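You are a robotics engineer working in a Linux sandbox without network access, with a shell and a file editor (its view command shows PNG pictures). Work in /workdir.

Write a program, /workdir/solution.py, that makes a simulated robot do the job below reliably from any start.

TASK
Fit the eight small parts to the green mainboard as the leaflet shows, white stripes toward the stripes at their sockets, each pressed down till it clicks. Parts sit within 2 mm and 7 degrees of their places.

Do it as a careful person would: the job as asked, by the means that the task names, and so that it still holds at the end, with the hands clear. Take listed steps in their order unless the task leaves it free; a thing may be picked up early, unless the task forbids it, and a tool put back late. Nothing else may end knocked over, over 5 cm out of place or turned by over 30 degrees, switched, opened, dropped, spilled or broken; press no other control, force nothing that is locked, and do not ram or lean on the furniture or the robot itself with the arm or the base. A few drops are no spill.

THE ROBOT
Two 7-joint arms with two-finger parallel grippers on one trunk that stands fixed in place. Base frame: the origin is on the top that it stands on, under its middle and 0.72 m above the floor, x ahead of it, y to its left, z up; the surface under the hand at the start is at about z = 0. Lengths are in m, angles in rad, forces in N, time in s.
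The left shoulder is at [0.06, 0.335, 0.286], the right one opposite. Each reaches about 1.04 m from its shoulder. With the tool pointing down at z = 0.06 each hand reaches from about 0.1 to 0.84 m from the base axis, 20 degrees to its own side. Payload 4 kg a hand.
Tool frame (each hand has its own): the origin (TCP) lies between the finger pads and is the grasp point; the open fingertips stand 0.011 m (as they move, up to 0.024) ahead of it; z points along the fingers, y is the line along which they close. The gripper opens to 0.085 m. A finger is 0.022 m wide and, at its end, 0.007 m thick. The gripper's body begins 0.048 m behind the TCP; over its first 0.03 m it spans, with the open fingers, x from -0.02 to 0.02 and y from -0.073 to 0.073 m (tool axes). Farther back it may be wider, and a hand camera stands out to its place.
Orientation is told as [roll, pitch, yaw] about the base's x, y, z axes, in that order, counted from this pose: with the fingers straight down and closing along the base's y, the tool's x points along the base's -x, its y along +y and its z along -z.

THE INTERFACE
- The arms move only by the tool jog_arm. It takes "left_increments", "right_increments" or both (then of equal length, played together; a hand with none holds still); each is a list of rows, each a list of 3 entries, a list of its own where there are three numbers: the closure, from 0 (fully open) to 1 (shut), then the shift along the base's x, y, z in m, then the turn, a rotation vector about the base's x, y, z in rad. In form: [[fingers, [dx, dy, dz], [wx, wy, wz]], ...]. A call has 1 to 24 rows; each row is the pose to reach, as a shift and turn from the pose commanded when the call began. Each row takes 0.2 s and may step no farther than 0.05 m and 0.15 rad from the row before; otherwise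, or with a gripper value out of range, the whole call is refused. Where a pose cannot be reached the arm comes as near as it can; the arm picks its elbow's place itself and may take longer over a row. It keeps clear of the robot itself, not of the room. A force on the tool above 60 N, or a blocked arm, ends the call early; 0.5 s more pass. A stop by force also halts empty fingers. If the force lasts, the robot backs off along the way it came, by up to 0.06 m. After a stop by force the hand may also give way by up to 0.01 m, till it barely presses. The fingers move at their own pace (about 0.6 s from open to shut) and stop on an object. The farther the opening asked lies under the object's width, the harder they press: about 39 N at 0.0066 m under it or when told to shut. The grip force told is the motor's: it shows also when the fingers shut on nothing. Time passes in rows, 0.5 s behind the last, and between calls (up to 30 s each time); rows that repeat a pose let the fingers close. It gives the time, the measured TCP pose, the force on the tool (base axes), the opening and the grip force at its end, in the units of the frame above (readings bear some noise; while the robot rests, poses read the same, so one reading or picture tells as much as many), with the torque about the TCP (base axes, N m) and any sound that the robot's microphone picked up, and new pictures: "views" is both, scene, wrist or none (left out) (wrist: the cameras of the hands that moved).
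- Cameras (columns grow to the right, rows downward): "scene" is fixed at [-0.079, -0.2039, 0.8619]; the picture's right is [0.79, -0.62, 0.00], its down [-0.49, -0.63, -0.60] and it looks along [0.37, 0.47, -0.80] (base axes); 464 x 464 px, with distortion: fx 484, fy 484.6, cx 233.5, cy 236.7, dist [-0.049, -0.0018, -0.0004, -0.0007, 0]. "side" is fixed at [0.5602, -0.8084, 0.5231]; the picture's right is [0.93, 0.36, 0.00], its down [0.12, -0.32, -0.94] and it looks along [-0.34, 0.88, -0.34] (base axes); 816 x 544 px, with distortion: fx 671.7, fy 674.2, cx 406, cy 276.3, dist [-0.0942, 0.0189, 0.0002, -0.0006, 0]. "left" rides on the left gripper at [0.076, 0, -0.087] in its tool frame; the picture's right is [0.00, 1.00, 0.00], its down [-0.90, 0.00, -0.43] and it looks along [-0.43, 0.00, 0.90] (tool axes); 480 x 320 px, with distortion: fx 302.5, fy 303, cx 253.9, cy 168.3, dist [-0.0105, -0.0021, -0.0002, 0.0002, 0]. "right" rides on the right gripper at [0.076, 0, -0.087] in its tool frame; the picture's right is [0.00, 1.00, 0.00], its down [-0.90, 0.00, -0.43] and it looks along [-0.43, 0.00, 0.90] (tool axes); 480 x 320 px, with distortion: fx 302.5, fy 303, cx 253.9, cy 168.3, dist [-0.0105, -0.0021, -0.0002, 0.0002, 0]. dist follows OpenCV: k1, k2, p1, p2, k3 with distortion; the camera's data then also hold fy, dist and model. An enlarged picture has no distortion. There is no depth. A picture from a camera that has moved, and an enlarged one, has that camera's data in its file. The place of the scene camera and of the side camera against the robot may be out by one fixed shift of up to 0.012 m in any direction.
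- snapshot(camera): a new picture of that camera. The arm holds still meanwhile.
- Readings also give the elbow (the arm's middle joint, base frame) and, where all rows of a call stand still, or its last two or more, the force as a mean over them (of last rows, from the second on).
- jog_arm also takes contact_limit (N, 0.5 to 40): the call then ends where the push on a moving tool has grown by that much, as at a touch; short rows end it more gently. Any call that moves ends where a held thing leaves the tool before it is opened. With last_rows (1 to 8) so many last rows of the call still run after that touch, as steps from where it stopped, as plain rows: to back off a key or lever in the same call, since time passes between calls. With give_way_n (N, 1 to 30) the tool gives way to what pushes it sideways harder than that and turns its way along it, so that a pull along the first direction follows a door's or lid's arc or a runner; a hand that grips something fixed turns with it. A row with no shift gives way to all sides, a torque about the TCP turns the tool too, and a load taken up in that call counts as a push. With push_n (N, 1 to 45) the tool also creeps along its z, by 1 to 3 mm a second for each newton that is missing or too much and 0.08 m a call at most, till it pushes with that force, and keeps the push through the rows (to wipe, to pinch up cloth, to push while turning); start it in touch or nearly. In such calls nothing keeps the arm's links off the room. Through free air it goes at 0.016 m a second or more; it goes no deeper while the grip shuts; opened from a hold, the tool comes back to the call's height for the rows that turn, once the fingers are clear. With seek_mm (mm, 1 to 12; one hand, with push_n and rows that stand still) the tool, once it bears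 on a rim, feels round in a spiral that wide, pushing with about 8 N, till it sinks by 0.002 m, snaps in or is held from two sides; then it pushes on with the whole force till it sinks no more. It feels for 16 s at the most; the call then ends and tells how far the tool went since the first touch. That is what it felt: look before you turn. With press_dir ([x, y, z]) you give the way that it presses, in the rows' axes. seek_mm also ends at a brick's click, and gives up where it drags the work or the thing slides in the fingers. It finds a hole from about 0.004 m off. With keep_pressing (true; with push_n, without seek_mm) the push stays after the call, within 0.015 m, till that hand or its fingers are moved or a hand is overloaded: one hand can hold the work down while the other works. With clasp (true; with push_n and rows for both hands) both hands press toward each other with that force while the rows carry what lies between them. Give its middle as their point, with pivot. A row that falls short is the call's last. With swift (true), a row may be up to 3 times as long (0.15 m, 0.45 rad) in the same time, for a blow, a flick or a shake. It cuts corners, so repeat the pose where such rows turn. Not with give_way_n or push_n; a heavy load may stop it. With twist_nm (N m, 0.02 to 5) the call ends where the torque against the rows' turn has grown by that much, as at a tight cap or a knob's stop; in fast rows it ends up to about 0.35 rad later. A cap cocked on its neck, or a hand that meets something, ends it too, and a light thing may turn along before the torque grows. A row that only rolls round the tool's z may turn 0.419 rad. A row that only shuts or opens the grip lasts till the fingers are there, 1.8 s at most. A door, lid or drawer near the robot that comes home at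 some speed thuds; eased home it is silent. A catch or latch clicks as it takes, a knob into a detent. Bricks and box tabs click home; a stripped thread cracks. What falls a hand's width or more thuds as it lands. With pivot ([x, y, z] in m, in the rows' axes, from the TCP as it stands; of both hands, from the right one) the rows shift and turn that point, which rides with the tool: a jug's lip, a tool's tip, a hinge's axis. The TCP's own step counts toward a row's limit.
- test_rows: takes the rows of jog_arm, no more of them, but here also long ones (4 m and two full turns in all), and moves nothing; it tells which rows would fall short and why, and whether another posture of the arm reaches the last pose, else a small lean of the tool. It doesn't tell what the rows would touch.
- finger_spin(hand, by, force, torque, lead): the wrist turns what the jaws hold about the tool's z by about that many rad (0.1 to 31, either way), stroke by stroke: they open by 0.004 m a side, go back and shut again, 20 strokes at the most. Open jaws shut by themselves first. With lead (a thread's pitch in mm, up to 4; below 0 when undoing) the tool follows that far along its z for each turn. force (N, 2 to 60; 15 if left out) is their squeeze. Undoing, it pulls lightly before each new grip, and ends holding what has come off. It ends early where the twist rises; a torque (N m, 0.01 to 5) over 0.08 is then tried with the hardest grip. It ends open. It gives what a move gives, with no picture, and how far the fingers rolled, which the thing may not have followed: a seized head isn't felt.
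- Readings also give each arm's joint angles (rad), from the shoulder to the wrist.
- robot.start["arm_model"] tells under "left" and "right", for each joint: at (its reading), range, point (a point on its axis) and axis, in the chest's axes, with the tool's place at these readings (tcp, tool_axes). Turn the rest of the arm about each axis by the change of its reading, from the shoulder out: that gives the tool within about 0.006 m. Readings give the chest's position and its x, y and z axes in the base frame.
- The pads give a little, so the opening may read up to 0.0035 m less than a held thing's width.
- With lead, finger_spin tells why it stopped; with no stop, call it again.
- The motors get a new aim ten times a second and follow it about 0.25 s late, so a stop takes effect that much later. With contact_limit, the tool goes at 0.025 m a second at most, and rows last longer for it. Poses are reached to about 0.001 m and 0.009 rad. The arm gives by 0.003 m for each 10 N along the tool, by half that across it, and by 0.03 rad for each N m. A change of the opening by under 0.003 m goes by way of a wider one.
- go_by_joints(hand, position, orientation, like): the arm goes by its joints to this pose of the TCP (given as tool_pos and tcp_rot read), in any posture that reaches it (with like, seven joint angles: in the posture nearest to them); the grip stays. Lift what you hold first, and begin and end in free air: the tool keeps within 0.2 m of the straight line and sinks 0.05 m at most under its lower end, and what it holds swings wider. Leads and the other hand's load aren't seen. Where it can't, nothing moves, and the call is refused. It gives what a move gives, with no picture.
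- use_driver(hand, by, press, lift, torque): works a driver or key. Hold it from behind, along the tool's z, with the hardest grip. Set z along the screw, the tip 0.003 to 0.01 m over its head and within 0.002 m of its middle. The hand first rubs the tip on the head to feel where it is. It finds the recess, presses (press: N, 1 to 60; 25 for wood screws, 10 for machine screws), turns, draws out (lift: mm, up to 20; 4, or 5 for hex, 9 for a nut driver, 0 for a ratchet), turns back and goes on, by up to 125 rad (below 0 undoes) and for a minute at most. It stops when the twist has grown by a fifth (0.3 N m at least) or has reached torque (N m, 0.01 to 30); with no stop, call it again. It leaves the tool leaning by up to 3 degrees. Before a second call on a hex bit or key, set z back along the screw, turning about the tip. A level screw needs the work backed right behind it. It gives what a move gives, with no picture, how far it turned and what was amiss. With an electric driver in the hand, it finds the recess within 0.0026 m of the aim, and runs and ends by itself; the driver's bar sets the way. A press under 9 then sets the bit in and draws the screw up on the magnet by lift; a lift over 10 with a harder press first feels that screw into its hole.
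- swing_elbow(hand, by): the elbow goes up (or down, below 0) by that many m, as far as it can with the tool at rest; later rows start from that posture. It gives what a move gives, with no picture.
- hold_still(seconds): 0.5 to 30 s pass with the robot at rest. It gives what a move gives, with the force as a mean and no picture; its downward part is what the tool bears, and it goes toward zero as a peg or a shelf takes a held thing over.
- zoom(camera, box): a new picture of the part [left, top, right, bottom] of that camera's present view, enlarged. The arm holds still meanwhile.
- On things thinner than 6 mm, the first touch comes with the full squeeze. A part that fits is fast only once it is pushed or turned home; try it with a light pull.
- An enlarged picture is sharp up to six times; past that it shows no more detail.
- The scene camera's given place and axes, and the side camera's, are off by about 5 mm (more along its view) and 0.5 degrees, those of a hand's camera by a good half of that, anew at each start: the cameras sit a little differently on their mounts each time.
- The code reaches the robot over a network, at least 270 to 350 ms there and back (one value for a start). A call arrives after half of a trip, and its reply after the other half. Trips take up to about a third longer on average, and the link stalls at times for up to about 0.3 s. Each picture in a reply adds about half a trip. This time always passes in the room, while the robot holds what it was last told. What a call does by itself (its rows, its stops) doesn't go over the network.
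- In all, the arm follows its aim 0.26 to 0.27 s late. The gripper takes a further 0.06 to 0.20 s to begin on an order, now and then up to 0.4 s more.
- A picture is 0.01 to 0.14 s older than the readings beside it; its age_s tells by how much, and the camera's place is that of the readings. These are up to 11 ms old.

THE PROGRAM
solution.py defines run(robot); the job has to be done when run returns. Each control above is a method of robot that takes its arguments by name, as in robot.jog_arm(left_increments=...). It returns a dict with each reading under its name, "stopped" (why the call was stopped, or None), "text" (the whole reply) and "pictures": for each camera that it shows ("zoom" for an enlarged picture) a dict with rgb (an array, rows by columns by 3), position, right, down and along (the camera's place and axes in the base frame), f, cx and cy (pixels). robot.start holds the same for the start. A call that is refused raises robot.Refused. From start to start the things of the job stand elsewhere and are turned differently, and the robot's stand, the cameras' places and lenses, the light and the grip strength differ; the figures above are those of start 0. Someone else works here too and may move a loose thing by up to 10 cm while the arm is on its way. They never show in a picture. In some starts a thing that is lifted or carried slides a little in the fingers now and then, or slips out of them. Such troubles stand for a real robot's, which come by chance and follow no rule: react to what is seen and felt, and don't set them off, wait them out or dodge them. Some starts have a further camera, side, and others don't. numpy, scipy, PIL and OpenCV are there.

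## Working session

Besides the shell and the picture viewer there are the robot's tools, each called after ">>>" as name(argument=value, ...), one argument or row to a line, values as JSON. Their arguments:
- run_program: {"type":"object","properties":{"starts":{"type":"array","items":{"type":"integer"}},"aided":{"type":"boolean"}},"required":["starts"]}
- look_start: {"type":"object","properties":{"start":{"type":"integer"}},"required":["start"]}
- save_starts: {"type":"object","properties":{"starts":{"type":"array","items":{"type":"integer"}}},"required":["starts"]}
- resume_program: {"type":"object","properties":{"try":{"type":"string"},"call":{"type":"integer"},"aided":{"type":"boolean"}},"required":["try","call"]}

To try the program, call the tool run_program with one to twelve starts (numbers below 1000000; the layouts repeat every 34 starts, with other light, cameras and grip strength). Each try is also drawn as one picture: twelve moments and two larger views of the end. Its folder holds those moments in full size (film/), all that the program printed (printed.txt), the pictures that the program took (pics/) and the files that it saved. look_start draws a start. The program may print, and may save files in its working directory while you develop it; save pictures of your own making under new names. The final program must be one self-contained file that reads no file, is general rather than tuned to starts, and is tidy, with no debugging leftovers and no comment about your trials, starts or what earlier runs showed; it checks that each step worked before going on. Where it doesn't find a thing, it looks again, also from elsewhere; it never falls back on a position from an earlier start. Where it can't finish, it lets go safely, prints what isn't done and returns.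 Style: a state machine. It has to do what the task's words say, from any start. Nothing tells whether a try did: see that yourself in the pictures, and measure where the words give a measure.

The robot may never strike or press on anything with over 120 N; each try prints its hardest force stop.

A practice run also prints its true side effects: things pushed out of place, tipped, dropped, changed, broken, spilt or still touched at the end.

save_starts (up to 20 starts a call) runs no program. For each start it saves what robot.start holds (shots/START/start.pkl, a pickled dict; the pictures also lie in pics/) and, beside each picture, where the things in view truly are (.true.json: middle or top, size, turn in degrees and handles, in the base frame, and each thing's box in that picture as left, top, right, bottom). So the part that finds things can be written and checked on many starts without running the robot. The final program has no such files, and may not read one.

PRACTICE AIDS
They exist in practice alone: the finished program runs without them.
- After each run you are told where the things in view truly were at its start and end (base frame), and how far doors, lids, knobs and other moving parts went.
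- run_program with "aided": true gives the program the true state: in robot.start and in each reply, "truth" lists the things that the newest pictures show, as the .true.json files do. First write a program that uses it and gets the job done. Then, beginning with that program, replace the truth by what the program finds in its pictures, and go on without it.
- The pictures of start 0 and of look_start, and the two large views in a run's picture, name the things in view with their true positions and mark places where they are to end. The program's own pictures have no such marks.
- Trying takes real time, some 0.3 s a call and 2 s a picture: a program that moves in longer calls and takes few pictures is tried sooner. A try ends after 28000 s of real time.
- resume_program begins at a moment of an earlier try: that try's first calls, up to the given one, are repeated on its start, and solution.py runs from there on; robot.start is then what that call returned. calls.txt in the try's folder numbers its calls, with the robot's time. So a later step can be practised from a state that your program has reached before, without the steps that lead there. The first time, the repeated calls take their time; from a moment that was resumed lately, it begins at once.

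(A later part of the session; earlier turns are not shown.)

>>> run_program(
  starts=[40,41,42,44,45,47,48,49,51,55,59,60],
)

```text
start 40: the program ran to its end; ended at 774 s after 251 calls; force stops 0; side effects: none; picture: runs/016_start40/film.png
truly, at the start (base frame, m): driver module middle [0.228, 0.526, 0.012], turned 106.0 degrees; driver module middle [0.289, 0.406, 0.012], turned 68.0 degrees; driver module middle [0.368, 0.432, 0.012], turned -33.0 degrees; processor module middle [0.224, 0.42, 0.01], turned -87.0 degrees; plug-in relay middle [0.335, 0.242, 0.017], turned 12.0 degrees; flat fuse middle [0.128, 0.241, 0.002], turned 86.0 degrees; motor connector middle [0.42, 0.107, 0.011], turned 112.0 degrees; power connector middle [0.329, -0.01, 0.011], turned -24.0 degrees; mainboard leaflet middle [0.571, 0.213, 0.133], turned -88.0 degrees; thumb nut middle [0.305, -0.134, 0.022], turned -90.0 degrees; ring roller middle [0.251, -0.122, 0.019], turned -90.0 degrees; fuse holder middle [0.22, 0.355, 0.007], turned -90.0 degrees; thumb nut middle [0.305, -0.186, 0.022], turned -90.0 degrees; ring roller middle [0.213, -0.122, 0.019], turned -90.0 degrees; ring roller middle [0.251, -0.16, 0.019], turned -90.0 degrees; peg holder middle [0.265, -0.16, 0.008], turned -90.0 degrees
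truly, at the end (base frame, m): driver module middle [0.281, 0.223, 0.031], turned -90.0 degrees; driver module middle [0.281, 0.261, 0.031], turned -90.0 degrees; driver module middle [0.281, 0.185, 0.031], turned -90.0 degrees; processor module middle [0.232, 0.259, 0.03], turned -89.0 degrees; plug-in relay middle [0.28, 0.145, 0.036], turned -90.0 degrees; flat fuse middle [0.227, 0.222, 0.029], turned -90.0 degrees; motor connector middle [0.225, 0.183, 0.03], turned -90.0 degrees; power connector middle [0.225, 0.145, 0.03], turned -90.0 degrees
GRASP: the fingers did not close on the driver module as planned
REACH: the driver module is no longer where it was
All eight parts are fitted.

start 41: the program ran to its end; ended at 754 s after 252 calls; force stops 0; side effects: none; picture: runs/016_start41/film.png
truly, at the start (base frame, m): driver module middle [0.318, 0.144, 0.012], turned -95.0 degrees; driver module middle [0.272, 0.346, 0.012], turned -166.0 degrees; driver module middle [0.322, 0.213, 0.012], turned 55.0 degrees; processor module middle [0.352, 0.447, 0.01], turned 46.0 degrees; plug-in relay middle [0.168, -0.009, 0.017], turned -43.0 degrees; flat fuse middle [0.234, 0.448, 0.002], turned -51.0 degrees; motor connector middle [0.107, 0.219, 0.011], turned -13.0 degrees; power connector middle [0.216, 0.023, 0.011], turned 143.0 degrees; mainboard leaflet middle [0.507, 0.174, 0.133], turned -83.0 degrees; thumb nut middle [0.255, -0.184, 0.022], turned -90.0 degrees; ring roller middle [0.201, -0.172, 0.019], turned -90.0 degrees; thumb nut middle [0.255, -0.236, 0.022], turned -90.0 degrees; ring roller middle [0.163, -0.172, 0.019], turned -90.0 degrees; ring roller middle [0.201, -0.21, 0.019], turned -90.0 degrees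; peg holder middle [0.215, -0.21, 0.008], turned -90.0 degrees; ring roller middle [0.163, -0.21, 0.019], turned -90.0 degrees
truly, at the end (base frame, m): driver module middle [0.231, 0.173, 0.031], turned -90.0 degrees; driver module middle [0.231, 0.135, 0.031], turned -90.0 degrees; driver module middle [0.231, 0.211, 0.031], turned -90.0 degrees; processor module middle [0.182, 0.209, 0.03], turned -90.0 degrees; plug-in relay middle [0.23, 0.095, 0.036], turned -90.0 degrees; flat fuse middle [0.177, 0.172, 0.03], turned -90.0 degrees; motor connector middle [0.175, 0.133, 0.03], turned -90.0 degrees; power connector middle [0.175, 0.095, 0.03], turned -90.0 degrees
All eight parts are fitted.

start 42: the program ran to its end; ended at 721 s after 253 calls; force stops 0; side effects: none; picture: runs/016_start42/film.png
truly, at the start (base frame, m): driver module middle [0.27, 0.371, 0.012], turned -142.0 degrees; driver module middle [0.152, 0.204, 0.012], turned -78.0 degrees; driver module middle [0.313, 0.446, 0.012], turned -32.0 degrees; processor module middle [0.332, 0.49, 0.01], turned 87.0 degrees; plug-in relay middle [0.387, 0.192, 0.017], turned 146.0 degrees; flat fuse middle [0.197, 0.517, 0.002], turned -78.0 degrees; motor connector middle [0.158, 0.085, 0.011], turned -127.0 degrees; power connector middle [0.335, 0.228, 0.011], turned 130.0 degrees; mainboard leaflet middle [0.54, 0.144, 0.133], turned -94.0 degrees; fuse holder middle [0.22, 0.355, 0.007], turned -90.0 degrees; thumb nut middle [0.305, -0.134, 0.022], turned -90.0 degrees; ring roller middle [0.251, -0.122, 0.019], turned -90.0 degrees; thumb nut middle [0.305, -0.186, 0.022], turned -90.0 degrees; ring roller middle [0.213, -0.122, 0.019], turned -90.0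 degrees; ring roller middle [0.251, -0.16, 0.019], turned -90.0 degrees; peg holder middle [0.265, -0.16, 0.008], turned -90.0 degrees
truly, at the end (base frame, m): driver module middle [0.281, 0.261, 0.031], turned -90.0 degrees; driver module middle [0.281, 0.185, 0.031], turned -90.0 degrees; driver module middle [0.281, 0.223, 0.031], turned -90.0 degrees; processor module middle [0.232, 0.259, 0.03], turned -89.0 degrees; plug-in relay middle [0.28, 0.145, 0.036], turned -90.0 degrees; flat fuse middle [0.227, 0.222, 0.029], turned -90.0 degrees; motor connector middle [0.225, 0.183, 0.03], turned -90.0 degrees; power connector middle [0.225, 0.145, 0.03], turned -90.0 degrees
All eight parts are fitted.

start 44: the program ran to its end; ended at 767 s after 265 calls; force stops 0; side effects: none; picture: runs/016_start44/film.png
truly, at the start (base frame, m): driver module middle [0.223, 0.309, 0.012], turned 144.0 degrees; driver module middle [0.102, 0.033, 0.012], turned -171.0 degrees; driver module middle [0.351, -0.048, 0.012], turned -136.0 degrees; processor module middle [0.332, 0.15, 0.01], turned 165.0 degrees; plug-in relay middle [0.217, -0.191, 0.017], turned -62.0 degrees; flat fuse middle [0.274, 0.282, 0.002], turned 11.0 degrees; motor connector middle [0.126, -0.02, 0.011], turned -162.0 degrees; power connector middle [0.229, 0.166, 0.011], turned 119.0 degrees; mainboard leaflet middle [0.496, 0.156, 0.133], turned -93.0 degrees; thumb nut middle [0.255, -0.284, 0.022], turned -90.0 degrees; ring roller middle [0.201, -0.272, 0.019], turned -90.0 degrees; ring roller middle [0.201, -0.31, 0.019], turned -90.0 degrees; reducer leaflet middle [0.529, -0.475, 0.133], turned -90.0 degrees; peg holder middle [0.215, -0.31, 0.008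], turned -90.0 degrees; fuse holder middle [0.17, 0.205, 0.007], turned -90.0 degrees; ring roller middle [0.163, -0.272, 0.019], turned -90.0 degrees
truly, at the end (base frame, m): driver module middle [0.231, 0.111, 0.031], turned -90.0 degrees; driver module middle [0.231, 0.073, 0.031], turned -90.0 degrees; driver module middle [0.231, 0.035, 0.031], turned -90.0 degrees; processor module middle [0.182, 0.109, 0.03], turned -90.0 degrees; plug-in relay middle [0.231, -0.005, 0.037], turned -90.0 degrees; flat fuse middle [0.177, 0.072, 0.029], turned 90.0 degrees; motor connector middle [0.175, 0.033, 0.03], turned -91.0 degrees; power connector middle [0.175, -0.005, 0.03], turned -90.0 degrees
GRASP: the fingers did not close on the driver module as planned
REACH: the driver module is no longer where it was
LIFT: the driver module seems to be the other way round
CARRY: a move was stopped: stopped (right hand): the held thing left the tool; the commanded pose is now the m
All eight parts are fitted.

start 45: the program ran to its end; ended at 588 s after 211 calls; force stops 0; side effects: none; picture: runs/016_start45/film.png
truly, at the start (base frame, m): driver module middle [0.298, 0.199, 0.012], turned -43.0 degrees; driver module middle [0.319, 0.359, 0.012], turned 13.0 degrees; driver module middle [0.184, 0.365, 0.012], turned -162.0 degrees; processor module middle [0.338, 0.283, 0.01], turned 5.0 degrees; plug-in relay middle [0.252, -0.166, 0.017], turned -97.0 degrees; flat fuse middle [0.282, 0.311, 0.002], turned 55.0 degrees; motor connector middle [0.07, 0.123, 0.011], turned -51.0 degrees; power connector middle [0.326, 0.161, 0.011], turned 35.0 degrees; mainboard leaflet middle [0.502, -0.023, 0.133], turned -87.0 degrees;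 fuse holder middle [0.17, 0.205, 0.007], turned -90.0 degrees; thumb nut middle [0.255, -0.284, 0.022], turned -90.0 degrees; ring roller middle [0.201, -0.272, 0.019], turned -90.0 degrees; ring roller middle [0.163, -0.272, 0.019], turned -90.0 degrees
truly, at the end (base frame, m): driver module middle [0.231, 0.111, 0.031], turned -90.0 degrees; driver module middle [0.231, 0.073, 0.031], turned -90.0 degrees; driver module middle [0.231, 0.035, 0.031], turned -90.0 degrees; processor module middle [0.182, 0.109, 0.03], turned -90.0 degrees; plug-in relay middle [0.23, -0.005, 0.036], turned -90.0 degrees; flat fuse middle [0.177, 0.072, 0.029], turned -90.0 degrees; motor connector middle [0.175, 0.033, 0.03], turned -90.0 degrees; power connector middle [0.175, -0.005, 0.03], turned -90.0 degrees
All eight parts are fitted.

start 47: the program ran to its end; ended at 796 s after 267 calls; force stops 0; side effects: none; picture: runs/016_start47/film.png
truly, at the start (base frame, m): driver module middle [0.294, 0.619, 0.012], turned -142.0 degrees; driver module middle [0.347, 0.455, 0.012], turned 109.0 degrees; driver module middle [0.236, 0.539, 0.012], turned -111.0 degrees; processor module middle [0.41, 0.392, 0.01], turned -93.0 degrees; plug-in relay middle [0.412, 0.165, 0.017], turned 3.0 degrees; flat fuse middle [0.445, 0.508, 0.002], turned -144.0 degrees; motor connector middle [0.386, 0.242, 0.011], turned -161.0 degrees; power connector middle [0.392, 0.341, 0.011], turned -47.0 degrees; thumb nut middle [0.305, -0.034, 0.022], turned -90.0 degrees; thumb nut middle [0.305, -0.086, 0.022], turned -90.0 degrees; ring roller middle [0.251, -0.022, 0.019], turned -90.0 degrees; ring roller middle [0.251, -0.06, 0.019], turned -90.0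 degrees; peg holder middle [0.265, -0.06, 0.008], turned -90.0 degrees; ring roller middle [0.213, -0.022, 0.019], turned -90.0 degrees; ring roller middle [0.251, -0.098, 0.019], turned -90.0 degrees; ring roller middle [0.213, -0.06, 0.019], turned -90.0 degrees
truly, at the end (base frame, m): driver module middle [0.281, 0.361, 0.031], turned -90.0 degrees; driver module middle [0.281, 0.285, 0.031], turned -90.0 degrees; driver module middle [0.281, 0.323, 0.031], turned -90.0 degrees; processor module middle [0.232, 0.359, 0.03], turned -90.0 degrees; plug-in relay middle [0.28, 0.245, 0.036], turned -90.0 degrees; flat fuse middle [0.227, 0.322, 0.03], turned -90.0 degrees; motor connector middle [0.409, 0.083, 0.007], turned 135.0 degrees; power connector middle [0.392, 0.341, 0.011], turned -47.0 degrees
ALIGN: the part sits so that the fingers would meet the board's fittings
CHOOSE: no way was found to take the motor connector
CHOOSE: no way was found to take the motor connector
CHOOSE: no way was found to take the motor connector
CHOOSE: no way was found to take the motor connector
CHOOSE: no way was found to take the motor connector
CHOOSE: no way was found to take the motor connector
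CHOOSE: no way was found to take the motor connector
CHOOSE: no way was found to take the motor connector
CHOOSE: no way was found to take the motor connector
CHOOSE: no way was found to take the motor connector
CHOOSE: no way was found to take the motor connector
CHOOSE: no way was found to take the motor connector
CHOOSE: no way was found to take the motor connector
Not fitted: motor connector, power connector

start 48: the program ran to its end; ended at 769 s after 270 calls; force stops 0; side effects: none; picture: runs/016_start48/film.png
truly, at the start (base frame, m): driver module middle [0.371, 0.259, 0.012], turned 38.0 degrees; driver module middle [0.274, 0.386, 0.012], turned -67.0 degrees; driver module middle [0.145, 0.276, 0.012], turned -81.0 degrees; processor module middle [0.195, 0.467, 0.01], turned 27.0 degrees; plug-in relay middle [0.339, 0.17, 0.017], turned 60.0 degrees; flat fuse middle [0.204, 0.057, 0.002], turned -81.0 degrees; motor connector middle [0.33, 0.355, 0.011], turned -54.0 degrees; power connector middle [0.27, 0.032, 0.011], turned -18.0 degrees; mainboard leaflet middle [0.546, 0.151, 0.133], turned -85.0 degrees; thumb nut middle [0.305, -0.134, 0.022], turned -90.0 degrees; ring roller middle [0.251, -0.122, 0.019], turned -90.0 degrees; thumb nut middle [0.305, -0.186, 0.022], turned -90.0 degrees; ring roller middle [0.213, -0.122, 0.019], turned -90.0 degrees; ring roller middle [0.251, -0.16, 0.019], turned -90.0 degrees; peg holder middle [0.265, -0.16, 0.008], turned -90.0 degrees; ring roller middle [0.213, -0.16, 0.019], turned -90.0 degrees
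truly, at the end (base frame, m): driver module middle [0.281, 0.261, 0.031], turned -90.0 degrees; driver module middle [0.281, 0.185, 0.031], turned -90.0 degrees; driver module middle [0.281, 0.223, 0.031], turned -90.0 degrees; processor module middle [0.232, 0.259, 0.03], turned -89.0 degrees; plug-in relay middle [0.28, 0.145, 0.036], turned -90.0 degrees; flat fuse middle [0.227, 0.222, 0.029], turned -90.0 degrees; motor connector middle [0.225, 0.183, 0.03], turned -91.0 degrees; power connector middle [0.225, 0.145, 0.03], turned -90.0 degrees
GRASP: the fingers did not close on the power connector as planned
REACH: the power connector is no longer where it was
All eight parts are fitted.

start 49: the program ran to its end; ended at 862 s after 288 calls; force stops 0; side effects: none; picture: runs/016_start49/film.png
truly, at the start (base frame, m): driver module middle [0.241, 0.45, 0.012], turned 2.0 degrees; driver module middle [0.316, 0.469, 0.012], turned -8.0 degrees; driver module middle [0.317, 0.559, 0.012], turned 168.0 degrees; processor module middle [0.39, 0.394, 0.01], turned 29.0 degrees; plug-in relay middle [0.26, 0.016, 0.017], turned -12.0 degrees; flat fuse middle [0.386, 0.502, 0.002], turned 66.0 degrees; motor connector middle [0.254, 0.094, 0.011], turned -103.0 degrees; power connector middle [0.093, 0.186, 0.011], turned 173.0 degrees; mainboard leaflet middle [0.559, 0.266, 0.133], turned -83.0 degrees; thumb nut middle [0.355, -0.084, 0.022], turned -90.0 degrees; ring roller middle [0.301, -0.072, 0.019], turned -90.0 degrees; fuse holder middle [0.27, 0.405, 0.007], turned -90.0 degrees; ring roller middle [0.263, -0.072, 0.019], turned -90.0 degrees; thumb nut middle [0.355, -0.136, 0.022], turned -90.0 degrees; ring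 roller middle [0.301, -0.11, 0.019], turned -90.0 degrees; peg holder middle [0.315, -0.11, 0.008], turned -90.0 degrees
truly, at the end (base frame, m): driver module middle [0.331, 0.273, 0.031], turned -90.0 degrees; driver module middle [0.331, 0.311, 0.031], turned -90.0 degrees; driver module middle [0.331, 0.235, 0.031], turned -90.0 degrees; processor module middle [0.282, 0.309, 0.03], turned -91.0 degrees; plug-in relay middle [0.33, 0.195, 0.036], turned -90.0 degrees; flat fuse middle [0.277, 0.272, 0.03], turned -90.0 degrees; motor connector middle [0.275, 0.233, 0.03], turned -91.0 degrees; power connector middle [0.275, 0.195, 0.03], turned -90.0 degrees
CARRY: a move was stopped: stopped (left hand): the held thing left the tool; the commanded pose is now the me
REACH: there is no free route
REACH: there is no free route
REACH: there is no free route
All eight parts are fitted.

start 51: the program ran to its end; ended at 1190 s after 391 calls; force stops 0; side effects: none; picture: runs/016_start51/film.png
truly, at the start (base frame, m): driver module middle [0.155, 0.329, 0.012], turned -178.0 degrees; driver module middle [0.2, 0.408, 0.012], turned 89.0 degrees; driver module middle [0.384, 0.31, 0.012], turned -143.0 degrees; processor module middle [0.114, 0.16, 0.01], turned 130.0 degrees; plug-in relay middle [0.412, -0.009, 0.017], turned 112.0 degrees; flat fuse middle [0.328, 0.477, 0.002], turned 15.0 degrees; motor connector middle [0.386, 0.239, 0.011], turned -94.0 degrees; power connector middle [0.125, 0.275, 0.011], turned -22.0 degrees; mainboard leaflet middle [0.52, 0.243, 0.133], turned -88.0 degrees; thumb nut middle [0.305, -0.134, 0.022], turned -90.0 degrees; fuse holder middle [0.22, 0.355, 0.007], turned -90.0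 degrees; ring roller middle [0.251, -0.122, 0.019], turned -90.0 degrees; thumb nut middle [0.305, -0.186, 0.022], turned -90.0 degrees; ring roller middle [0.213, -0.122, 0.019], turned -90.0 degrees; ring roller middle [0.251, -0.16, 0.019], turned -90.0 degrees; peg holder middle [0.265, -0.16, 0.008], turned -90.0 degrees
truly, at the end (base frame, m): driver module middle [0.281, 0.185, 0.031], turned -90.0 degrees; driver module middle [0.281, 0.223, 0.031], turned -90.0 degrees; driver module middle [0.281, 0.261, 0.031], turned -90.0 degrees; processor module middle [0.232, 0.259, 0.03], turned -89.0 degrees; plug-in relay middle [0.28, 0.145, 0.036], turned -90.0 degrees; flat fuse middle [0.227, 0.222, 0.029], turned -90.0 degrees; motor connector middle [0.225, 0.183, 0.03], turned -90.0 degrees; power connector middle [0.225, 0.146, 0.031], turned -91.0 degrees
LIFT: the driver module seems to be the other way round
RECOVER: a move was stopped: stopped (right hand): the held thing left the tool; the commanded pose is now the
CHOOSE: no way was found to take the driver module
CHOOSE: no way was found to take the driver module
CHOOSE: no way was found to take the driver module
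GRASP: the fingers did not close on the processor module as planned
REACH: the processor module is no longer where it was
All eight parts are fitted.

start 55: the program ran to its end; ended at 1892 s after 548 calls; force stops 0; side effects: none; picture: runs/016_start55/film.png
truly, at the start (base frame, m): driver module middle [0.215, 0.232, 0.012], turned -39.0 degrees; driver module middle [0.111, 0.091, 0.012], turned 38.0 degrees; driver module middle [0.215, -0.136, 0.012], turned 103.0 degrees; processor module middle [0.258, 0.283, 0.01], turned -175.0 degrees; plug-in relay middle [0.026, -0.197, 0.017], turned 12.0 degrees; flat fuse middle [0.331, 0.065, 0.002], turned 164.0 degrees; motor connector middle [0.212, -0.104, 0.011], turned -176.0 degrees; power connector middle [0.338, -0.107, 0.011], turned -144.0 degrees; mainboard leaflet middle [0.48, 0.146, 0.133], turned -87.0 degrees; reducer leaflet middle [0.529, -0.475, 0.133], turned -90.0 degrees; thumb nut middle [0.255, -0.284, 0.022], turned -90.0 degrees; thumb nut middle [0.255, -0.336, 0.022], turned -90.0 degrees; ring roller middle [0.201, -0.31, 0.019], turned -90.0 degrees; ring roller middle [0.201, -0.272, 0.019], turned -90.0 degrees; peg holder middle [0.215, -0.31, 0.008], turned -90.0 degrees; ring roller middle [0.201, -0.348, 0.019], turned -90.0 degrees
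truly, at the end (base frame, m): driver module middle [0.231, 0.111, 0.031], turned -90.0 degrees; driver module middle [0.231, 0.073, 0.031], turned -90.0 degrees; driver module middle [0.272, -0.169, 0.008], turned 27.0 degrees; processor module middle [0.258, 0.283, 0.01], turned -175.0 degrees; plug-in relay middle [0.026, -0.197, 0.017], turned 12.0 degrees; flat fuse middle [0.331, 0.065, 0.002], turned 164.0 degrees; motor connector middle [0.212, -0.104, 0.011], turned -176.0 degrees; power connector middle [0.338, -0.107, 0.011], turned -144.0 degrees
LIFT: the driver module has left its place in the fingers
REACH: the driver module is no longer where it was
CHOOSE: no way was found to take the driver module
REACH: the driver module is no longer where it was
REACH: the driver module is no longer where it was
REACH: the driver module is no longer where it was
REACH: the driver module is no longer where it was
REACH: the driver module is no longer where it was
CHOOSE: no way was found to take the driver module
CHOOSE: no way was found to take the driver module
REACH: the driver module is no longer where it was
REACH: the driver module is no longer where it was
REACH: the driver module is no longer where it was
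CHOOSE: no way was found to take the driver module
REACH: the driver module is no longer where it was
Not fitted: driver module, processor module, relay, flat fuse, motor connector, power connector

start 59: the program ran to its end; ended at 756 s after 261 calls; force stops 0; side effects: none; picture: runs/016_start59/film.png
truly, at the start (base frame, m): driver module middle [0.227, 0.249, 0.012], turned 173.0 degrees; driver module middle [0.175, 0.318, 0.012], turned -150.0 degrees; driver module middle [0.094, 0.071, 0.012], turned 36.0 degrees; processor module middle [0.336, 0.154, 0.01], turned -32.0 degrees; plug-in relay middle [0.122, -0.008, 0.017], turned 143.0 degrees; flat fuse middle [0.225, 0.302, 0.002], turned 156.0 degrees; motor connector middle [0.247, 0.2, 0.011], turned 93.0 degrees; power connector middle [0.273, -0.169, 0.011], turned 159.0 degrees; mainboard leaflet middle [0.501, 0.044, 0.133], turned -92.0 degrees; fuse holder middle [0.17, 0.205, 0.007], turned -90.0 degrees
truly, at the end (base frame, m): driver module middle [0.231, 0.111, 0.031], turned -90.0 degrees; driver module middle [0.231, 0.073, 0.031], turned -90.0 degrees; driver module middle [0.231, 0.035, 0.031], turned -90.0 degrees; processor module middle [0.182, 0.109, 0.03], turned -90.0 degrees; plug-in relay middle [0.23, -0.005, 0.036], turned -90.0 degrees; flat fuse middle [0.151, 0.347, 0.002], turned 156.0 degrees; motor connector middle [0.247, 0.2, 0.011], turned 93.0 degrees; power connector middle [0.273, -0.169, 0.011], turned 159.0 degrees
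GRASP: the fingers did not close on the flat fuse as planned
REACH: the flat fuse is no longer where it was
CHOOSE: no way was found to take the flat fuse
CHOOSE: no way was found to take the flat fuse
CHOOSE: no way was found to take the flat fuse
CHOOSE: no way was found to take the flat fuse
CHOOSE: no way was found to take the flat fuse
CHOOSE: no way was found to take the flat fuse
CHOOSE: no way was found to take the flat fuse
CHOOSE: no way was found to take the flat fuse
CHOOSE: no way was found to take the flat fuse
CHOOSE: no way was found to take the flat fuse
CHOOSE: no way was found to take the flat fuse
CHOOSE: no way was found to take the flat fuse
CHOOSE: no way was found to take the flat fuse
Not fitted: flat fuse, motor connector, power connector

start 60: the program ran to its end; ended at 789 s after 279 calls; force stops 0; side effects: none; picture: runs/016_start60/film.png
truly, at the start (base frame, m): driver module middle [0.405, 0.127, 0.012], turned 127.0 degrees; driver module middle [0.466, 0.44, 0.012], turned 3.0 degrees; driver module middle [0.244, 0.059, 0.012], turned 84.0 degrees; processor module middle [0.096, 0.508, 0.01], turned -103.0 degrees; plug-in relay middle [0.425, 0.185, 0.017], turned 118.0 degrees; flat fuse middle [0.255, 0.03, 0.002], turned -18.0 degrees; motor connector middle [0.166, -0.022, 0.011], turned -145.0 degrees; power connector middle [0.266, -0.033, 0.011], turned -149.0 degrees; mainboard leaflet middle [0.559, 0.16, 0.133], turned -92.0 degrees; thumb nut middle [0.305, -0.134, 0.022], turned -90.0 degrees; ring roller middle [0.251, -0.122, 0.019], turned -90.0 degrees; thumb nut middle [0.305, -0.186, 0.022], turned -90.0 degrees; ring roller middle [0.251, -0.16, 0.019], turned -90.0 degrees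; ring roller middle [0.213, -0.122, 0.019], turned -90.0 degrees; peg holder middle [0.265, -0.16, 0.008], turned -90.0 degrees; ring roller middle [0.213, -0.16, 0.019], turned -90.0 degrees
truly, at the end (base frame, m): driver module middle [0.281, 0.185, 0.031], turned -90.0 degrees; driver module middle [0.281, 0.261, 0.031], turned -90.0 degrees; driver module middle [0.281, 0.223, 0.031], turned -90.0 degrees; processor module middle [0.232, 0.259, 0.03], turned -90.0 degrees; plug-in relay middle [0.28, 0.145, 0.036], turned -90.0 degrees; flat fuse middle [0.227, 0.222, 0.029], turned -90.0 degrees; motor connector middle [0.225, 0.183, 0.03], turned -90.0 degrees; power connector middle [0.225, 0.145, 0.03], turned -90.0 degrees
GRASP: the fingers did not close on the flat fuse as planned
REACH: the flat fuse is no longer where it was
All eight parts are fitted.
```

```bash
cd /workdir; grep -n -m1 -B22 -A32 "ALIGN: the part sits" runs/016_start47/full.txt | cut -c1-200; echo; grep -n -m1 -A26 "GRASP: the fingers did not" runs/016_start59/full.txt | cut -c1-200
```

```text
130-LIFT t445.7 cpu106
131-    locate_held [1.2s] #50 d [ 0.86 -0.2   0.32] rot [ 0.007  0.001 -0.007] a 0.50 | c [349.2 534.   64.6] .1] yaw 45.6 tilt 87.1 prior c [350.  533.6  64.1]
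132-CARRY t449.6 cpu107
133-      REFUSED left [0.202, 0.857, 0.412, 1.81, 0.379, 1.077, -2.473] [0.014, 0.635, -0.0, 1.964, -0.016, 1.239, 0.0] [-1.405, -0.01, 0.389, 1.009, 0.01, 1.702, 2.285] a move was refused: it found 
134-ALIGN t460.8 cpu107
135-    locate_held [0.0s] #51 d [-0.13  0.01  0.28] rot [ 0.01   0.    -0.011] a 0.64 | c [227.  322.   42.6] .1] yaw -89.7 tilt 1.0 prior c [227.3 322.1  42.8]
136-INSERT t465.9 cpu108
137-      t470.8 jog {'push_n': 25, 'seek_mm': 3} err [  1.5   0.4 -17.8] rot 0.131 F [-1.3, -0.7, 1.5] w 0.0193 snap [0.0012, 0.0002, -0.0136] stopped in row 3 (left hand): it sank and bears again, o
138-RELEASE t470.8 cpu108
139-CHECK t474.6 cpu108
140-    seated? #52 [-0.3  0.5  0.2] [-0.    -0.003 -0.001] a 0.79
141-CHOOSE t474.6 cpu108
142-    plan_transfer [4.5s] motor connector left socket 6 cost 1.5 (0, 330, 1) tilt 30/30 tip [ 0.  -5.6 14.9] goal [225.  283.   19.1] yaw -89.9 tilt 0.2
143-REACH t474.6 cpu112
144-    locate_part [1.5s] #53 motor connector at [387. 241.  11.] [0.0] -> c [386.2 241.6  10.5] 0. ] yaw -161.2 tilt 0.0 a 0.54
145-    spots [0.6s] #54 25
146-GRASP t483.8 cpu114
147-LIFT t494.8 cpu114
148-    locate_held [1.1s] #55 d [ 1.84  0.06 -4.69] rot [ 0.     0.322 -0.002] a 0.49 | c [393.5 218.8  85.5] ] yaw -161.3 tilt 18.2 prior c [392.3 222.5  82.4]
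149-CARRY t499.1 cpu116
150-ALIGN t503.4 cpu116
151-    locate_held [1.5s] #56 d [-1.93  0.2   5.19] rot [ 0.001  0.268 -0.001] a 0.64 | c [219.5 283.1  40.7] 5] yaw -89.9 tilt 15.8 prior c [224.6 283.3  42.7]
152:ALIGN: the part sits so that the fingers would meet the board's fittings
153-RECOVER t506.9 cpu117
154-SET_DOWN t521.9 cpu118
155-      t528.1 jog {'contact_limit': 2} err [0.1 0.3 3.9] rot 0.005 F [0.6, 0.6, 0.5] w 0.0204   stopped in row 9 (left hand): the force on the tool changed by as much as was asked; the c 
156-RELEASE t528.1 cpu118
157-CHOOSE t532.0 cpu118
158-    plan_transfer [3.0s] None
159-CHOOSE: no way was found to take the motor connector
160-RECOVER t532.0 cpu121
161-CHOOSE t532.0 cpu121
162-SURVEY t532.0 cpu121
163-    spots [0.5s] #57 5
164-    locate_part [3.7s] #58 motor connector at [409.  83.  12.] [0.0] -> c [409.3  83.2   6.5] 6.5] yaw 134.3 tilt 90.0 a 0.38
165-CHOOSE t539.0 cpu125
166-    plan_transfer [2.7s] None
167-CHOOSE: no way was found to take the motor connector
168-RECOVER t539.0 cpu128
169-CHOOSE t539.0 cpu128
170-SURVEY t539.0 cpu128
171-    spots [0.7s] #59 5
172-    locate_part [3.3s] #60 motor connector at [409.  83.  12.] [0.0] -> c [409.2  83.    6.5] 6.5] yaw 134.6 tilt 90.0 a 0.38
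173-CHOOSE t548.2 cpu133
174-    plan_transfer [3.2s] None
175-CHOOSE: no way was found to take the motor connector
176-RECOVER t548.2 cpu136
177-CHOOSE t548.2 cpu136
178-SURVEY t548.2 cpu136
179-    spots [0.6s] #61 5
180-    locate_part [3.4s] #62 motor connector at [409.  83.  12.] [0.0] -> c [409.   82.9   6.5] 6.5] yaw 134.6 tilt 90.0 a 0.38
181-CHOOSE t557.8 cpu140
182-    plan_transfer [3.2s] None
183-CHOOSE: no way was found to take the motor connector
184-RECOVER t557.8 cpu143

130:GRASP: the fingers did not close on the flat fuse as planned
131-RECOVER t525.0 cpu118
132-CHOOSE t528.9 cpu118
133-    plan_transfer [0.2s] flat fuse left socket 5 cost 4.6 (0, 320, 1) tilt 47/40 tip [ 0.   5.9 11.7] goal [177.1  72.3  19.8] yaw -90.6 tilt 0.2
134-REACH t528.9 cpu119
135-    locate_part [0.6s] #53 flat fuse at [225. 302.   2.] [0.0] -> c None  a 0.00
136-    spots [0.6s] #54 9
137-    locate_part [0.9s] #55 flat fuse at [156. 352.  12.] [0.0] -> c [151.6 347.4   2.2] 1.7] yaw 155.4 tilt 87.1 a 0.53
138-REACH: the flat fuse is no longer where it was
139-RECOVER t532.2 cpu121
140-CHOOSE t537.8 cpu121
141-    plan_transfer [1.4s] None
142-CHOOSE: no way was found to take the flat fuse
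143-RECOVER t537.8 cpu122
144-CHOOSE t537.8 cpu122
145-SURVEY t537.8 cpu122
146-    spots [0.6s] #56 25
147-    locate_part [1.0s] #57 flat fuse at [154. 352.  12.] [0.0] -> c [150.8 346.3   2.1] 1.7] yaw 155.1 tilt 87.1 a 0.61
148-CHOOSE t544.6 cpu124
149-    plan_transfer [1.4s] None
150-CHOOSE: no way was found to take the flat fuse
151-RECOVER t544.6 cpu126
152-CHOOSE t544.6 cpu126
153-SURVEY t544.6 cpu126
154-    spots [0.7s] #58 30
155-    locate_part [0.7s] #59 flat fuse at [152. 354.  12.] [0.0] -> c [150.7 346.3   2.1] 1.7] yaw 155.0 tilt 87.1 a 0.63
156-CHOOSE t550.2 cpu127
```

```bash
cd /workdir; grep -n -m1 -B10 -A95 "LIFT: the driver module has left" runs/016_start55/full.txt | grep -v 'spots \[\|RECOVER t\|CHOOSE t' | cut -c1-190
```

```text
56-RELEASE t251.5 cpu82
57-CHECK t255.4 cpu82
58-    seated? #35 [-0.3  0.1  0. ] [ 0.005 -0.    -0.003] a 0.66
60-    plan_transfer [3.0s] driver module right socket 2 cost 1.2 (0, 20, -1) tilt 20/20 tip [ 0.   5.  17.4] goal [231.   34.9  19.5] yaw -90.4 tilt 0.2
61-REACH t255.4 cpu85
62-    locate_part [1.5s] #36 driver module at [ 214. -136.   12.] [0.0] -> c [ 214.7 -136.2   11.5] -0. ] yaw 102.4 tilt 0.0 a 0.69
64-GRASP t264.2 cpu88
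65-LIFT t275.2 cpu88
66:LIFT: the driver module has left its place in the fingers
69-SURVEY t281.4 cpu88
71-    locate_part [4.9s] #39 driver module at [ 246. -129.   12.] [0.0] -> c [ 242.7 -129.9    9.5] 4.1] yaw 99.3 tilt 113.3 a 0.60
76-    locate_part [1.5s] #44 driver module at [175.  -7.  12.] [0.018000000000000002, 0.026] -> c None  a 0.00
85-      t368.9 joints {} err [-0.7 -0.  -0.1] rot 0.003 F [-0.8, -0.2, -0.2] w 0.085    [ 0.13  0.    0.15 -0.   -0.02  0.01  0.02]
86-      t372.1 joints {} err [-0.7  0.1 -0.1] rot 0.003 F [-0.4, 0.9, -0.9] w 0.085    [ 0.47 -0.01  0.47  0.01  0.    0.    0.  ]
90-    plan_transfer [7.0s] driver module right socket None cost 0.8 (270, (0.3, 0)) tilt 17/17 tip [ 0.9 11.8  2. ] goal [ 252.2 -166.3   14.1] yaw 99.3 tilt 113.3
91-REACH t372.1 cpu121
92-    locate_part [7.5s] #55 driver module at [ 243. -130.   10.] [0.0] -> c [ 242.3 -130.2    9.5] 4.1] yaw 99.2 tilt 113.3 a 0.58
94-SLIDE t392.5 cpu130
95-      t408.5 jog {'contact_limit': 2} err [-0.1 -0.9  1.8] rot 0.003 F [0.6, 0.8, 0.2] w 0.0   stopped in row 11 (right hand): the force on the tool changed by as much as was asked; the 
96-      t412.1 jog {'push_n': 4} err [ 0.6  0.2 -8.7] rot 0.002 F [-0.3, -0.8, 0.3] w 0.0    
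97-SURVEY t414.4 cpu130
99-    locate_part [6.4s] #58 driver module at [ 246. -129.   12.] [0.0] -> c [ 242.4 -130.6    9.5] 4.1] yaw 99.1 tilt 113.3 a 0.51
104-    locate_part [2.4s] #63 driver module at [175.  -7.  12.] [0.018000000000000002, 0.026] -> c None  a 0.00
113-      t503.4 joints {} err [-0.3  0.4  0.1] rot 0.004 F [-1.0, 0.0, -0.7] w 0.0847    [ 0.41 -0.01  0.41  0.01  0.    0.    0.01]
117-    plan_transfer [7.1s] driver module right socket None cost 0.8 (270, (0.3, 0)) tilt 17/17 tip [ 0.9 11.8  2. ] goal [ 251.9 -167.    14.1] yaw 99.1 tilt 113.3
118-REACH t503.4 cpu170
119-    locate_part [9.0s] #74 driver module at [ 242. -131.   10.] [0.0] -> c [ 242.  -130.7    9.5] 4.1] yaw 99.0 tilt 113.3 a 0.58
121-SLIDE t524.5 cpu181
122-      t542.2 jog {'contact_limit': 2} err [ 0.  -0.2  1.9] rot 0.004 F [0.2, -0.2, 0.5] w 0.0001   stopped in row 11 (right hand): the force on the tool changed by as much as was asked; 
123-      t545.8 jog {'push_n': 4} err [ -0.4  -0.3 -11.4] rot 0.002 F [0.2, -0.9, 0.4] w 0.0001    
124-SURVEY t548.3 cpu181
126-    locate_part [6.2s] #77 driver module at [ 242. -131.   12.] [0.0] -> c [ 240.1 -132.2    9.5] 4.1] yaw 97.6 tilt 113.3 a 0.52
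131-    locate_part [2.2s] #82 driver module at [175.  -7.  12.] [0.018000000000000002, 0.026] -> c None  a 0.00
140-      t639.5 joints {} err [-0.   0.5 -0.1] rot 0.004 F [-0.2, -0.1, -0.7] w 0.0849    [ 0.47 -0.02  0.46  0.02  0.01 -0.    0.  ]
144-    plan_transfer [7.2s] driver module right socket None cost 0.8 (285, (0.3, 0)) tilt 17/17 tip [-0.7 11.8  1.9] goal [ 236.5 -172.9   14.1] yaw 97.6 tilt 113.3
145-REACH t639.5 cpu221
146-    locate_part [8.5s] #93 driver module at [ 240. -132.   10.] [0.0] -> c [ 239.7 -132.3    9.5] 4.1] yaw 97.3 tilt 113.3 a 0.59
148-SLIDE t660.6 cpu231
149-      t677.7 jog {'contact_limit': 2} err [-0.1  0.4  1.8] rot 0.003 F [0.8, 0.5, 0.7] w 0.0   stopped in row 11 (right hand): the force on the tool changed by as much as was asked; the 
150-      t681.4 jog {'push_n': 4} err [-0.4 -0.5 -8.7] rot 0.000 F [-0.4, -0.4, -0.9] w 0.0    
151-SURVEY t683.6 cpu231
153-    locate_part [7.1s] #96 driver module at [ 248. -145.   12.] [0.0] -> c [ 242.7 -146.8    7.6]  8.1] yaw 26.2 tilt 92.9 a 0.42
159-    locate_part [2.3s] #102 driver module at [175.  -7.  12.] [0.018000000000000002, 0.026] -> c None  a 0.00
```

```bash
cd /workdir; for s in 44 51; do grep -n -m1 -B8 -A34 "LIFT: the driver module seems" runs/016_start$s/full.txt | grep -v 'spots \[\|RECOVER t\|CHOOSE t' | cut -c1-185; echo; done; grep -n -m1 -B9 -A40 "CARRY: a move was stopped" runs/016_start49/full.txt | grep -v 'spots \[\|RECOVER t\|CHOOSE t' | cut -c1-185; grep -n -B3 "no free route" runs/016_start49/full.txt | cut -c1-185
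```

```text
80-    plan_transfer [3.1s] driver module right socket 1 cost 1.2 (1, 0, 1) tilt 0/0 tip [-4.6  1.6 14.2] goal [230.6  73.   18.7] yaw -90.2 tilt 0.1
81-REACH t318.3 cpu117
82-    locate_part [1.6s] #35 driver module at [102.  33.  12.] [0.0] -> c [102.1  33.   11.5] 0. ] yaw -171.1 tilt 0.0 a 0.74
84-GRASP t335.1 cpu120
85-LIFT t346.7 cpu120
86-    locate_held [0.1s] #37 d [-0.59 -0.14  0.58] rot [0.002 0.    0.005] a 0.64 | c [102.9  32.1  88.1] 6] yaw -171.5 tilt 0.2 prior c [103.5  32.1  88.7]
87:LIFT: the driver module seems to be the other way round
89-SET_DOWN t354.6 cpu121
90-      t361.3 jog {'contact_limit': 2} err [0.1 0.1 1.5] rot 0.006 F [0.4, -0.8, 0.3] w 0.0142   stopped in row 11 (right hand): the force on the tool changed by as much as was asked;
91-RELEASE t361.3 cpu121
93-    plan_transfer [3.3s] driver module right socket 1 cost 0.2 (0, 0, -1) tilt 0/0 tip [ 0.   1.2 11.7] goal [230.6  73.   18.7] yaw -90.2 tilt 0.1
94-REACH t365.6 cpu124
95-    locate_part [2.4s] #38 driver module at [ 80. 156.  12.] [0.0] -> c [ 80.1 154.9  11.5] 0. ] yaw -179.9 tilt 0.0 a 0.72
97-GRASP t377.2 cpu128
98-LIFT t389.6 cpu128
99-    locate_held [0.1s] #40 d [-0.32 -0.17  0.81] rot [-0.007 -0.001  0.006] a 0.68 | c [ 78.9 153.9  87.8] .3] yaw 179.8 tilt 0.5 prior c [ 79.1 154.2  88.6]
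100-CARRY t394.0 cpu128
101-ALIGN t401.8 cpu128
102-    locate_held [0.1s] #41 d [-0.08 -0.01  0.12] rot [ 0.003 -0.005  0.001] a 0.67 | c [230.4  73.1  42.5] .9] yaw -90.2 tilt 0.4 prior c [230.3  73.2  42.6]
103-INSERT t407.4 cpu129
104-      t411.4 jog {'push_n': 25, 'seek_mm': 3} err [ 0.9 -0.  -9.3] rot 0.005 F [-0.1, 0.2, 0.6] w 0.0138 snap [0.0003, 0.0001, -0.0046] stopped in row 3 (right hand): it sank and be
105-RELEASE t411.4 cpu129
106-CHECK t415.6 cpu129
107-    seated? #42 [0.1 1.1 0.1] [0.002 0.001 0.002] a 0.80
109-    plan_transfer [3.6s] processor module right socket 3 cost 0.2 (0, 0, -1) tilt 0/0 tip [ 0.   0.3 11.4] goal [181.7 109.1  18.7] yaw -90.2 tilt 0.1
110-REACH t415.6 cpu132
111-    locate_part [2.8s] #43 processor module at [332. 149.  10.] [0.0] -> c [331.6 150.5  10. ] -0. ] yaw 165.2 tilt 0.0 a 0.66
113-GRASP t427.7 cpu136
114-LIFT t443.9 cpu136
115-    locate_held [0.1s] #45 d [-0.94 -0.16  0.5 ] rot [-0.007  0.     0.008] a 0.63 | c [330.  148.3  87.1] .1] yaw 164.8 tilt 0.3 prior c [330.4 149.2  87.6]
116-CARRY t448.5 cpu137
117-ALIGN t455.5 cpu137
118-    locate_held [0.2s] #46 d [ 0.01 -0.03  0.02] rot [ 0.002  0.    -0.003] a 0.61 | c [182.6 109.2  42.5] .5] yaw -90.1 tilt 0.1 prior c [182.6 109.2  42.5]
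119-INSERT t461.2 cpu138
120-      t465.4 jog {'push_n': 25, 'seek_mm': 3} err [ 0.6  0.2 -8.8] rot 0.007 F [-0.7, 0.0, 0.5] w 0.019 snap [0.0003, 0.0, -0.0049] stopped in row 3 (right hand): it sank and bears 
121-RELEASE t465.4 cpu138

66-    plan_transfer [2.4s] driver module right socket 1 cost 2.0 (1, 350, -1) tilt 10/10 tip [ 3.8  1.6 13.4] goal [281.2 222.5  19.4] yaw -90.5 tilt 0.2
67-REACH t248.0 cpu82
68-    locate_part [1.2s] #32 driver module at [200. 408.  12.] [0.0] -> c [199.9 407.6  11.5]  -0. ] yaw 88.0 tilt 0.0 a 0.65
70-GRASP t255.1 cpu84
71-LIFT t265.9 cpu84
72-    locate_held [0.1s] #34 d [ 0.13  0.37 -0.17] rot [-0.001  0.012  0.006] a 0.58 | c [200.6 401.   89.3] 7.8] yaw 87.7 tilt 0.5 prior c [200.3 401.   89.2]
73:LIFT: the driver module seems to be the other way round
75-      t275.1 joints {} err [131.4 191.1 -17.4] rot 2.030 F [0.0, -1.0, -0.8] w 0.0   stopped (right hand): the held thing left the tool; the commanded pose is now the measured [-0.03
76-RECOVER: a move was stopped: stopped (right hand): the held thing left the tool; the commanded pose is now the measured one
79-SURVEY t276.8 cpu85
81-    locate_part [5.9s] #36 driver module at [394. 316.  12.] [0.0] -> c [399.9 315.    7.6] 8.1] yaw -29.8 tilt 92.9 a 0.49
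83-    plan_transfer [3.6s] driver module right socket None cost 0.6 (255, (0, 0.3)) tilt 17/17 tip [-10.8  -8.   14.2] goal [379.3 335.    8.1] yaw -29.8 tilt 92.9
84-REACH t281.0 cpu95
85-    locate_part [7.7s] #37 driver module at [400. 315.   8.] [0.0] -> c [398.  313.7   7.6] 8.1] yaw 149.0 tilt 92.9 a 0.48
88-    plan_transfer [3.9s] driver module right socket None cost 0.6 (255, (0, 0.3)) tilt 17/17 tip [10.8  9.7 14.4] goal [377.2 333.5   8.1] yaw 149.0 tilt 92.9
89-REACH t297.2 cpu108
90-    locate_part [6.5s] #39 driver module at [398. 314.   8.] [0.0] -> c [397.5 313.6   7.6] 8.1] yaw 149.0 tilt 92.9 a 0.50
92-SLIDE t311.6 cpu115
93-      t327.5 jog {'contact_limit': 2} err [0.5 0.5 4.5] rot 0.004 F [0.0, -0.6, 0.8] w 0.0002   stopped in row 11 (right hand): the force on the tool changed by as much as was asked;
94-      t331.2 jog {'push_n': 4} err [-1.  -0.2 -9.9] rot 0.000 F [-0.4, 0.9, -0.7] w 0.0002    
95-SURVEY t333.4 cpu115
97-    locate_part [1.1s] #42 driver module at [384. 326.  12.] [0.0] -> c None  a 0.00
102-    locate_part [2.0s] #47 driver module at [225. 143.  12.] [0.018000000000000002, 0.026] -> c None  a 0.00

132-    plan_transfer [0.3s] flat fuse left socket 5 cost 4.6 (0, 330, 1) tilt 57/30 tip [ 0.   7.1 12.8] goal [277.  271.8  19.8] yaw -89.7 tilt 0.2
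133-REACH t492.4 cpu127
134-    locate_part [0.9s] #56 flat fuse at [181. 129.   2.] [0.0] -> c [181.2 129.3   2.1]  1.7] yaw 45.8 tilt 87.1 a 0.70
136-GRASP t498.1 cpu128
137-LIFT t508.5 cpu128
138-    locate_held [0.1s] #58 d [0.39 0.29 0.31] rot [-0.002  0.004  0.003] a 0.68 | c [204.2 107.   61.1] .7] yaw 45.8 tilt 87.4 prior c [204.3 106.5  61. ]
139-CARRY t512.4 cpu128
140-      t514.6 joints {} err [-55.7 -80.8 -16.8] rot 1.768 F [0.3, 0.9, -0.3] w 0.0001 thud  stopped (left hand): the held thing left the tool; the commanded pose is now the measured 
141:CARRY: a move was stopped: stopped (left hand): the held thing left the tool; the commanded pose is now the measured one
144-SURVEY t518.5 cpu129
146-    locate_part [0.9s] #60 flat fuse at [186. 114.  11.] [0.0] -> c [188.4 110.9   2.1] 1.7] yaw -92.8 tilt 87.1 a 0.69
148-    plan_transfer [3.3s] flat fuse left socket 5 cost 6.9 (0, 330, 1) tilt 57/30 tip [ 0.   7.1 12.8] goal [277.  271.8  19.8] yaw -89.7 tilt 0.2
149-REACH t523.5 cpu134
150-REACH: there is no free route
153-    plan_transfer [4.4s] flat fuse left socket 5 cost 7.9 (0, 330, 1) tilt 57/30 tip [ 0.   7.1 12.8] goal [277.  271.8  19.8] yaw -89.7 tilt 0.2
154-REACH t523.5 cpu187
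155-REACH: there is no free route
158-    plan_transfer [5.4s] flat fuse left socket 5 cost 8.9 (0, 330, 1) tilt 57/30 tip [ 0.   7.1 12.8] goal [277.  271.8  19.8] yaw -89.7 tilt 0.2
159-REACH t523.5 cpu239
160-REACH: there is no free route
163-    plan_transfer [5.0s] flat fuse right socket None cost 9.2 (0, 270, 1) tilt 3/3 tip [ 0.  -0.9 12.2] goal [171.3 129.2   1.7] yaw 90.3 tilt 87.0
164-CALIBRATE t523.5 cpu292
165-      t565.8 joints {} err [-0.3  0.3  0.3] rot 0.002 F [0.1, 0.8, 0.0] w 0.0849    [ 0.15  0.    0.16 -0.01 -0.01  0.    0.01]
166-    refit_board [1.3s] #61 [302.4 255.4  -4.1] yaw -90.2 tilt 0.4 a 0.64
167-    refit_board [1.3s] #62 [304.9 257.9  -2.7] yaw -90.2 tilt 0.3 a 0.56
168-    refit_board [1.1s] #63 [306.7 256.1  -3.3] yaw -90.2 tilt 0.5 a 0.59
169-    refit_board [1.5s] #64 [304.9 257.5  -3.3] yaw -90.1 tilt 0.3 a 0.65
170-    calibrate_mount [0.1s] mount [ 2.7  0.7 -3. ] [-1.8 -2.7  3.7] board [304.9 255.3  -0.4] yaw -90.4 tilt 0.1 scatter [2.2 1.2 1.7 0.8]
172-    plan_transfer [5.6s] flat fuse right socket None cost 8.5 (0, 270, 1) tilt 3/3 tip [ 0.  -0.9 12.2] goal [169.5 131.1   1.7] yaw 89.6 tilt 87.1
173-REACH t610.6 cpu305
174-    locate_part [1.6s] #65 flat fuse at [188. 111.   2.] [0.0] -> c [187.8 111.2   2.1] 1.7] yaw -93.7 tilt 87.1 a 0.67
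176-GRASP t625.9 cpu308
177-      t637.0 jog {'contact_limit': 3} err [ 0.1 -0.1  0.5] rot 0.004 F [-0.1, -0.1, 1.2] w 0.0289   stopped in row 9 (right hand): the force on the tool changed by as much as was as
178-LIFT t638.9 cpu308
179-    locate_held [0.1s] #67 d [ 0.21  0.22 -0.09] rot [-0.004 -0.011  0.007] a 0.66 | c [190.  110.5  78.7] 2] yaw -94.1 tilt 86.5 prior c [189.9 110.7  78.7]
180-CARRY t643.0 cpu308
181-SET_DOWN t654.3 cpu308
147-CHOOSE t523.5 cpu131
148-    plan_transfer [3.3s] flat fuse left socket 5 cost 6.9 (0, 330, 1) tilt 57/30 tip [ 0.   7.1 12.8] goal [277.  271.8  19.8] yaw -89.7 tilt 0.2
149-REACH t523.5 cpu134
150:REACH: there is no free route
--
152-CHOOSE t523.5 cpu182
153-    plan_transfer [4.4s] flat fuse left socket 5 cost 7.9 (0, 330, 1) tilt 57/30 tip [ 0.   7.1 12.8] goal [277.  271.8  19.8] yaw -89.7 tilt 0.2
154-REACH t523.5 cpu187
155:REACH: there is no free route
--
157-CHOOSE t523.5 cpu233
158-    plan_transfer [5.4s] flat fuse left socket 5 cost 8.9 (0, 330, 1) tilt 57/30 tip [ 0.   7.1 12.8] goal [277.  271.8  19.8] yaw -89.7 tilt 0.2
159-REACH t523.5 cpu239
160:REACH: there is no free route
```

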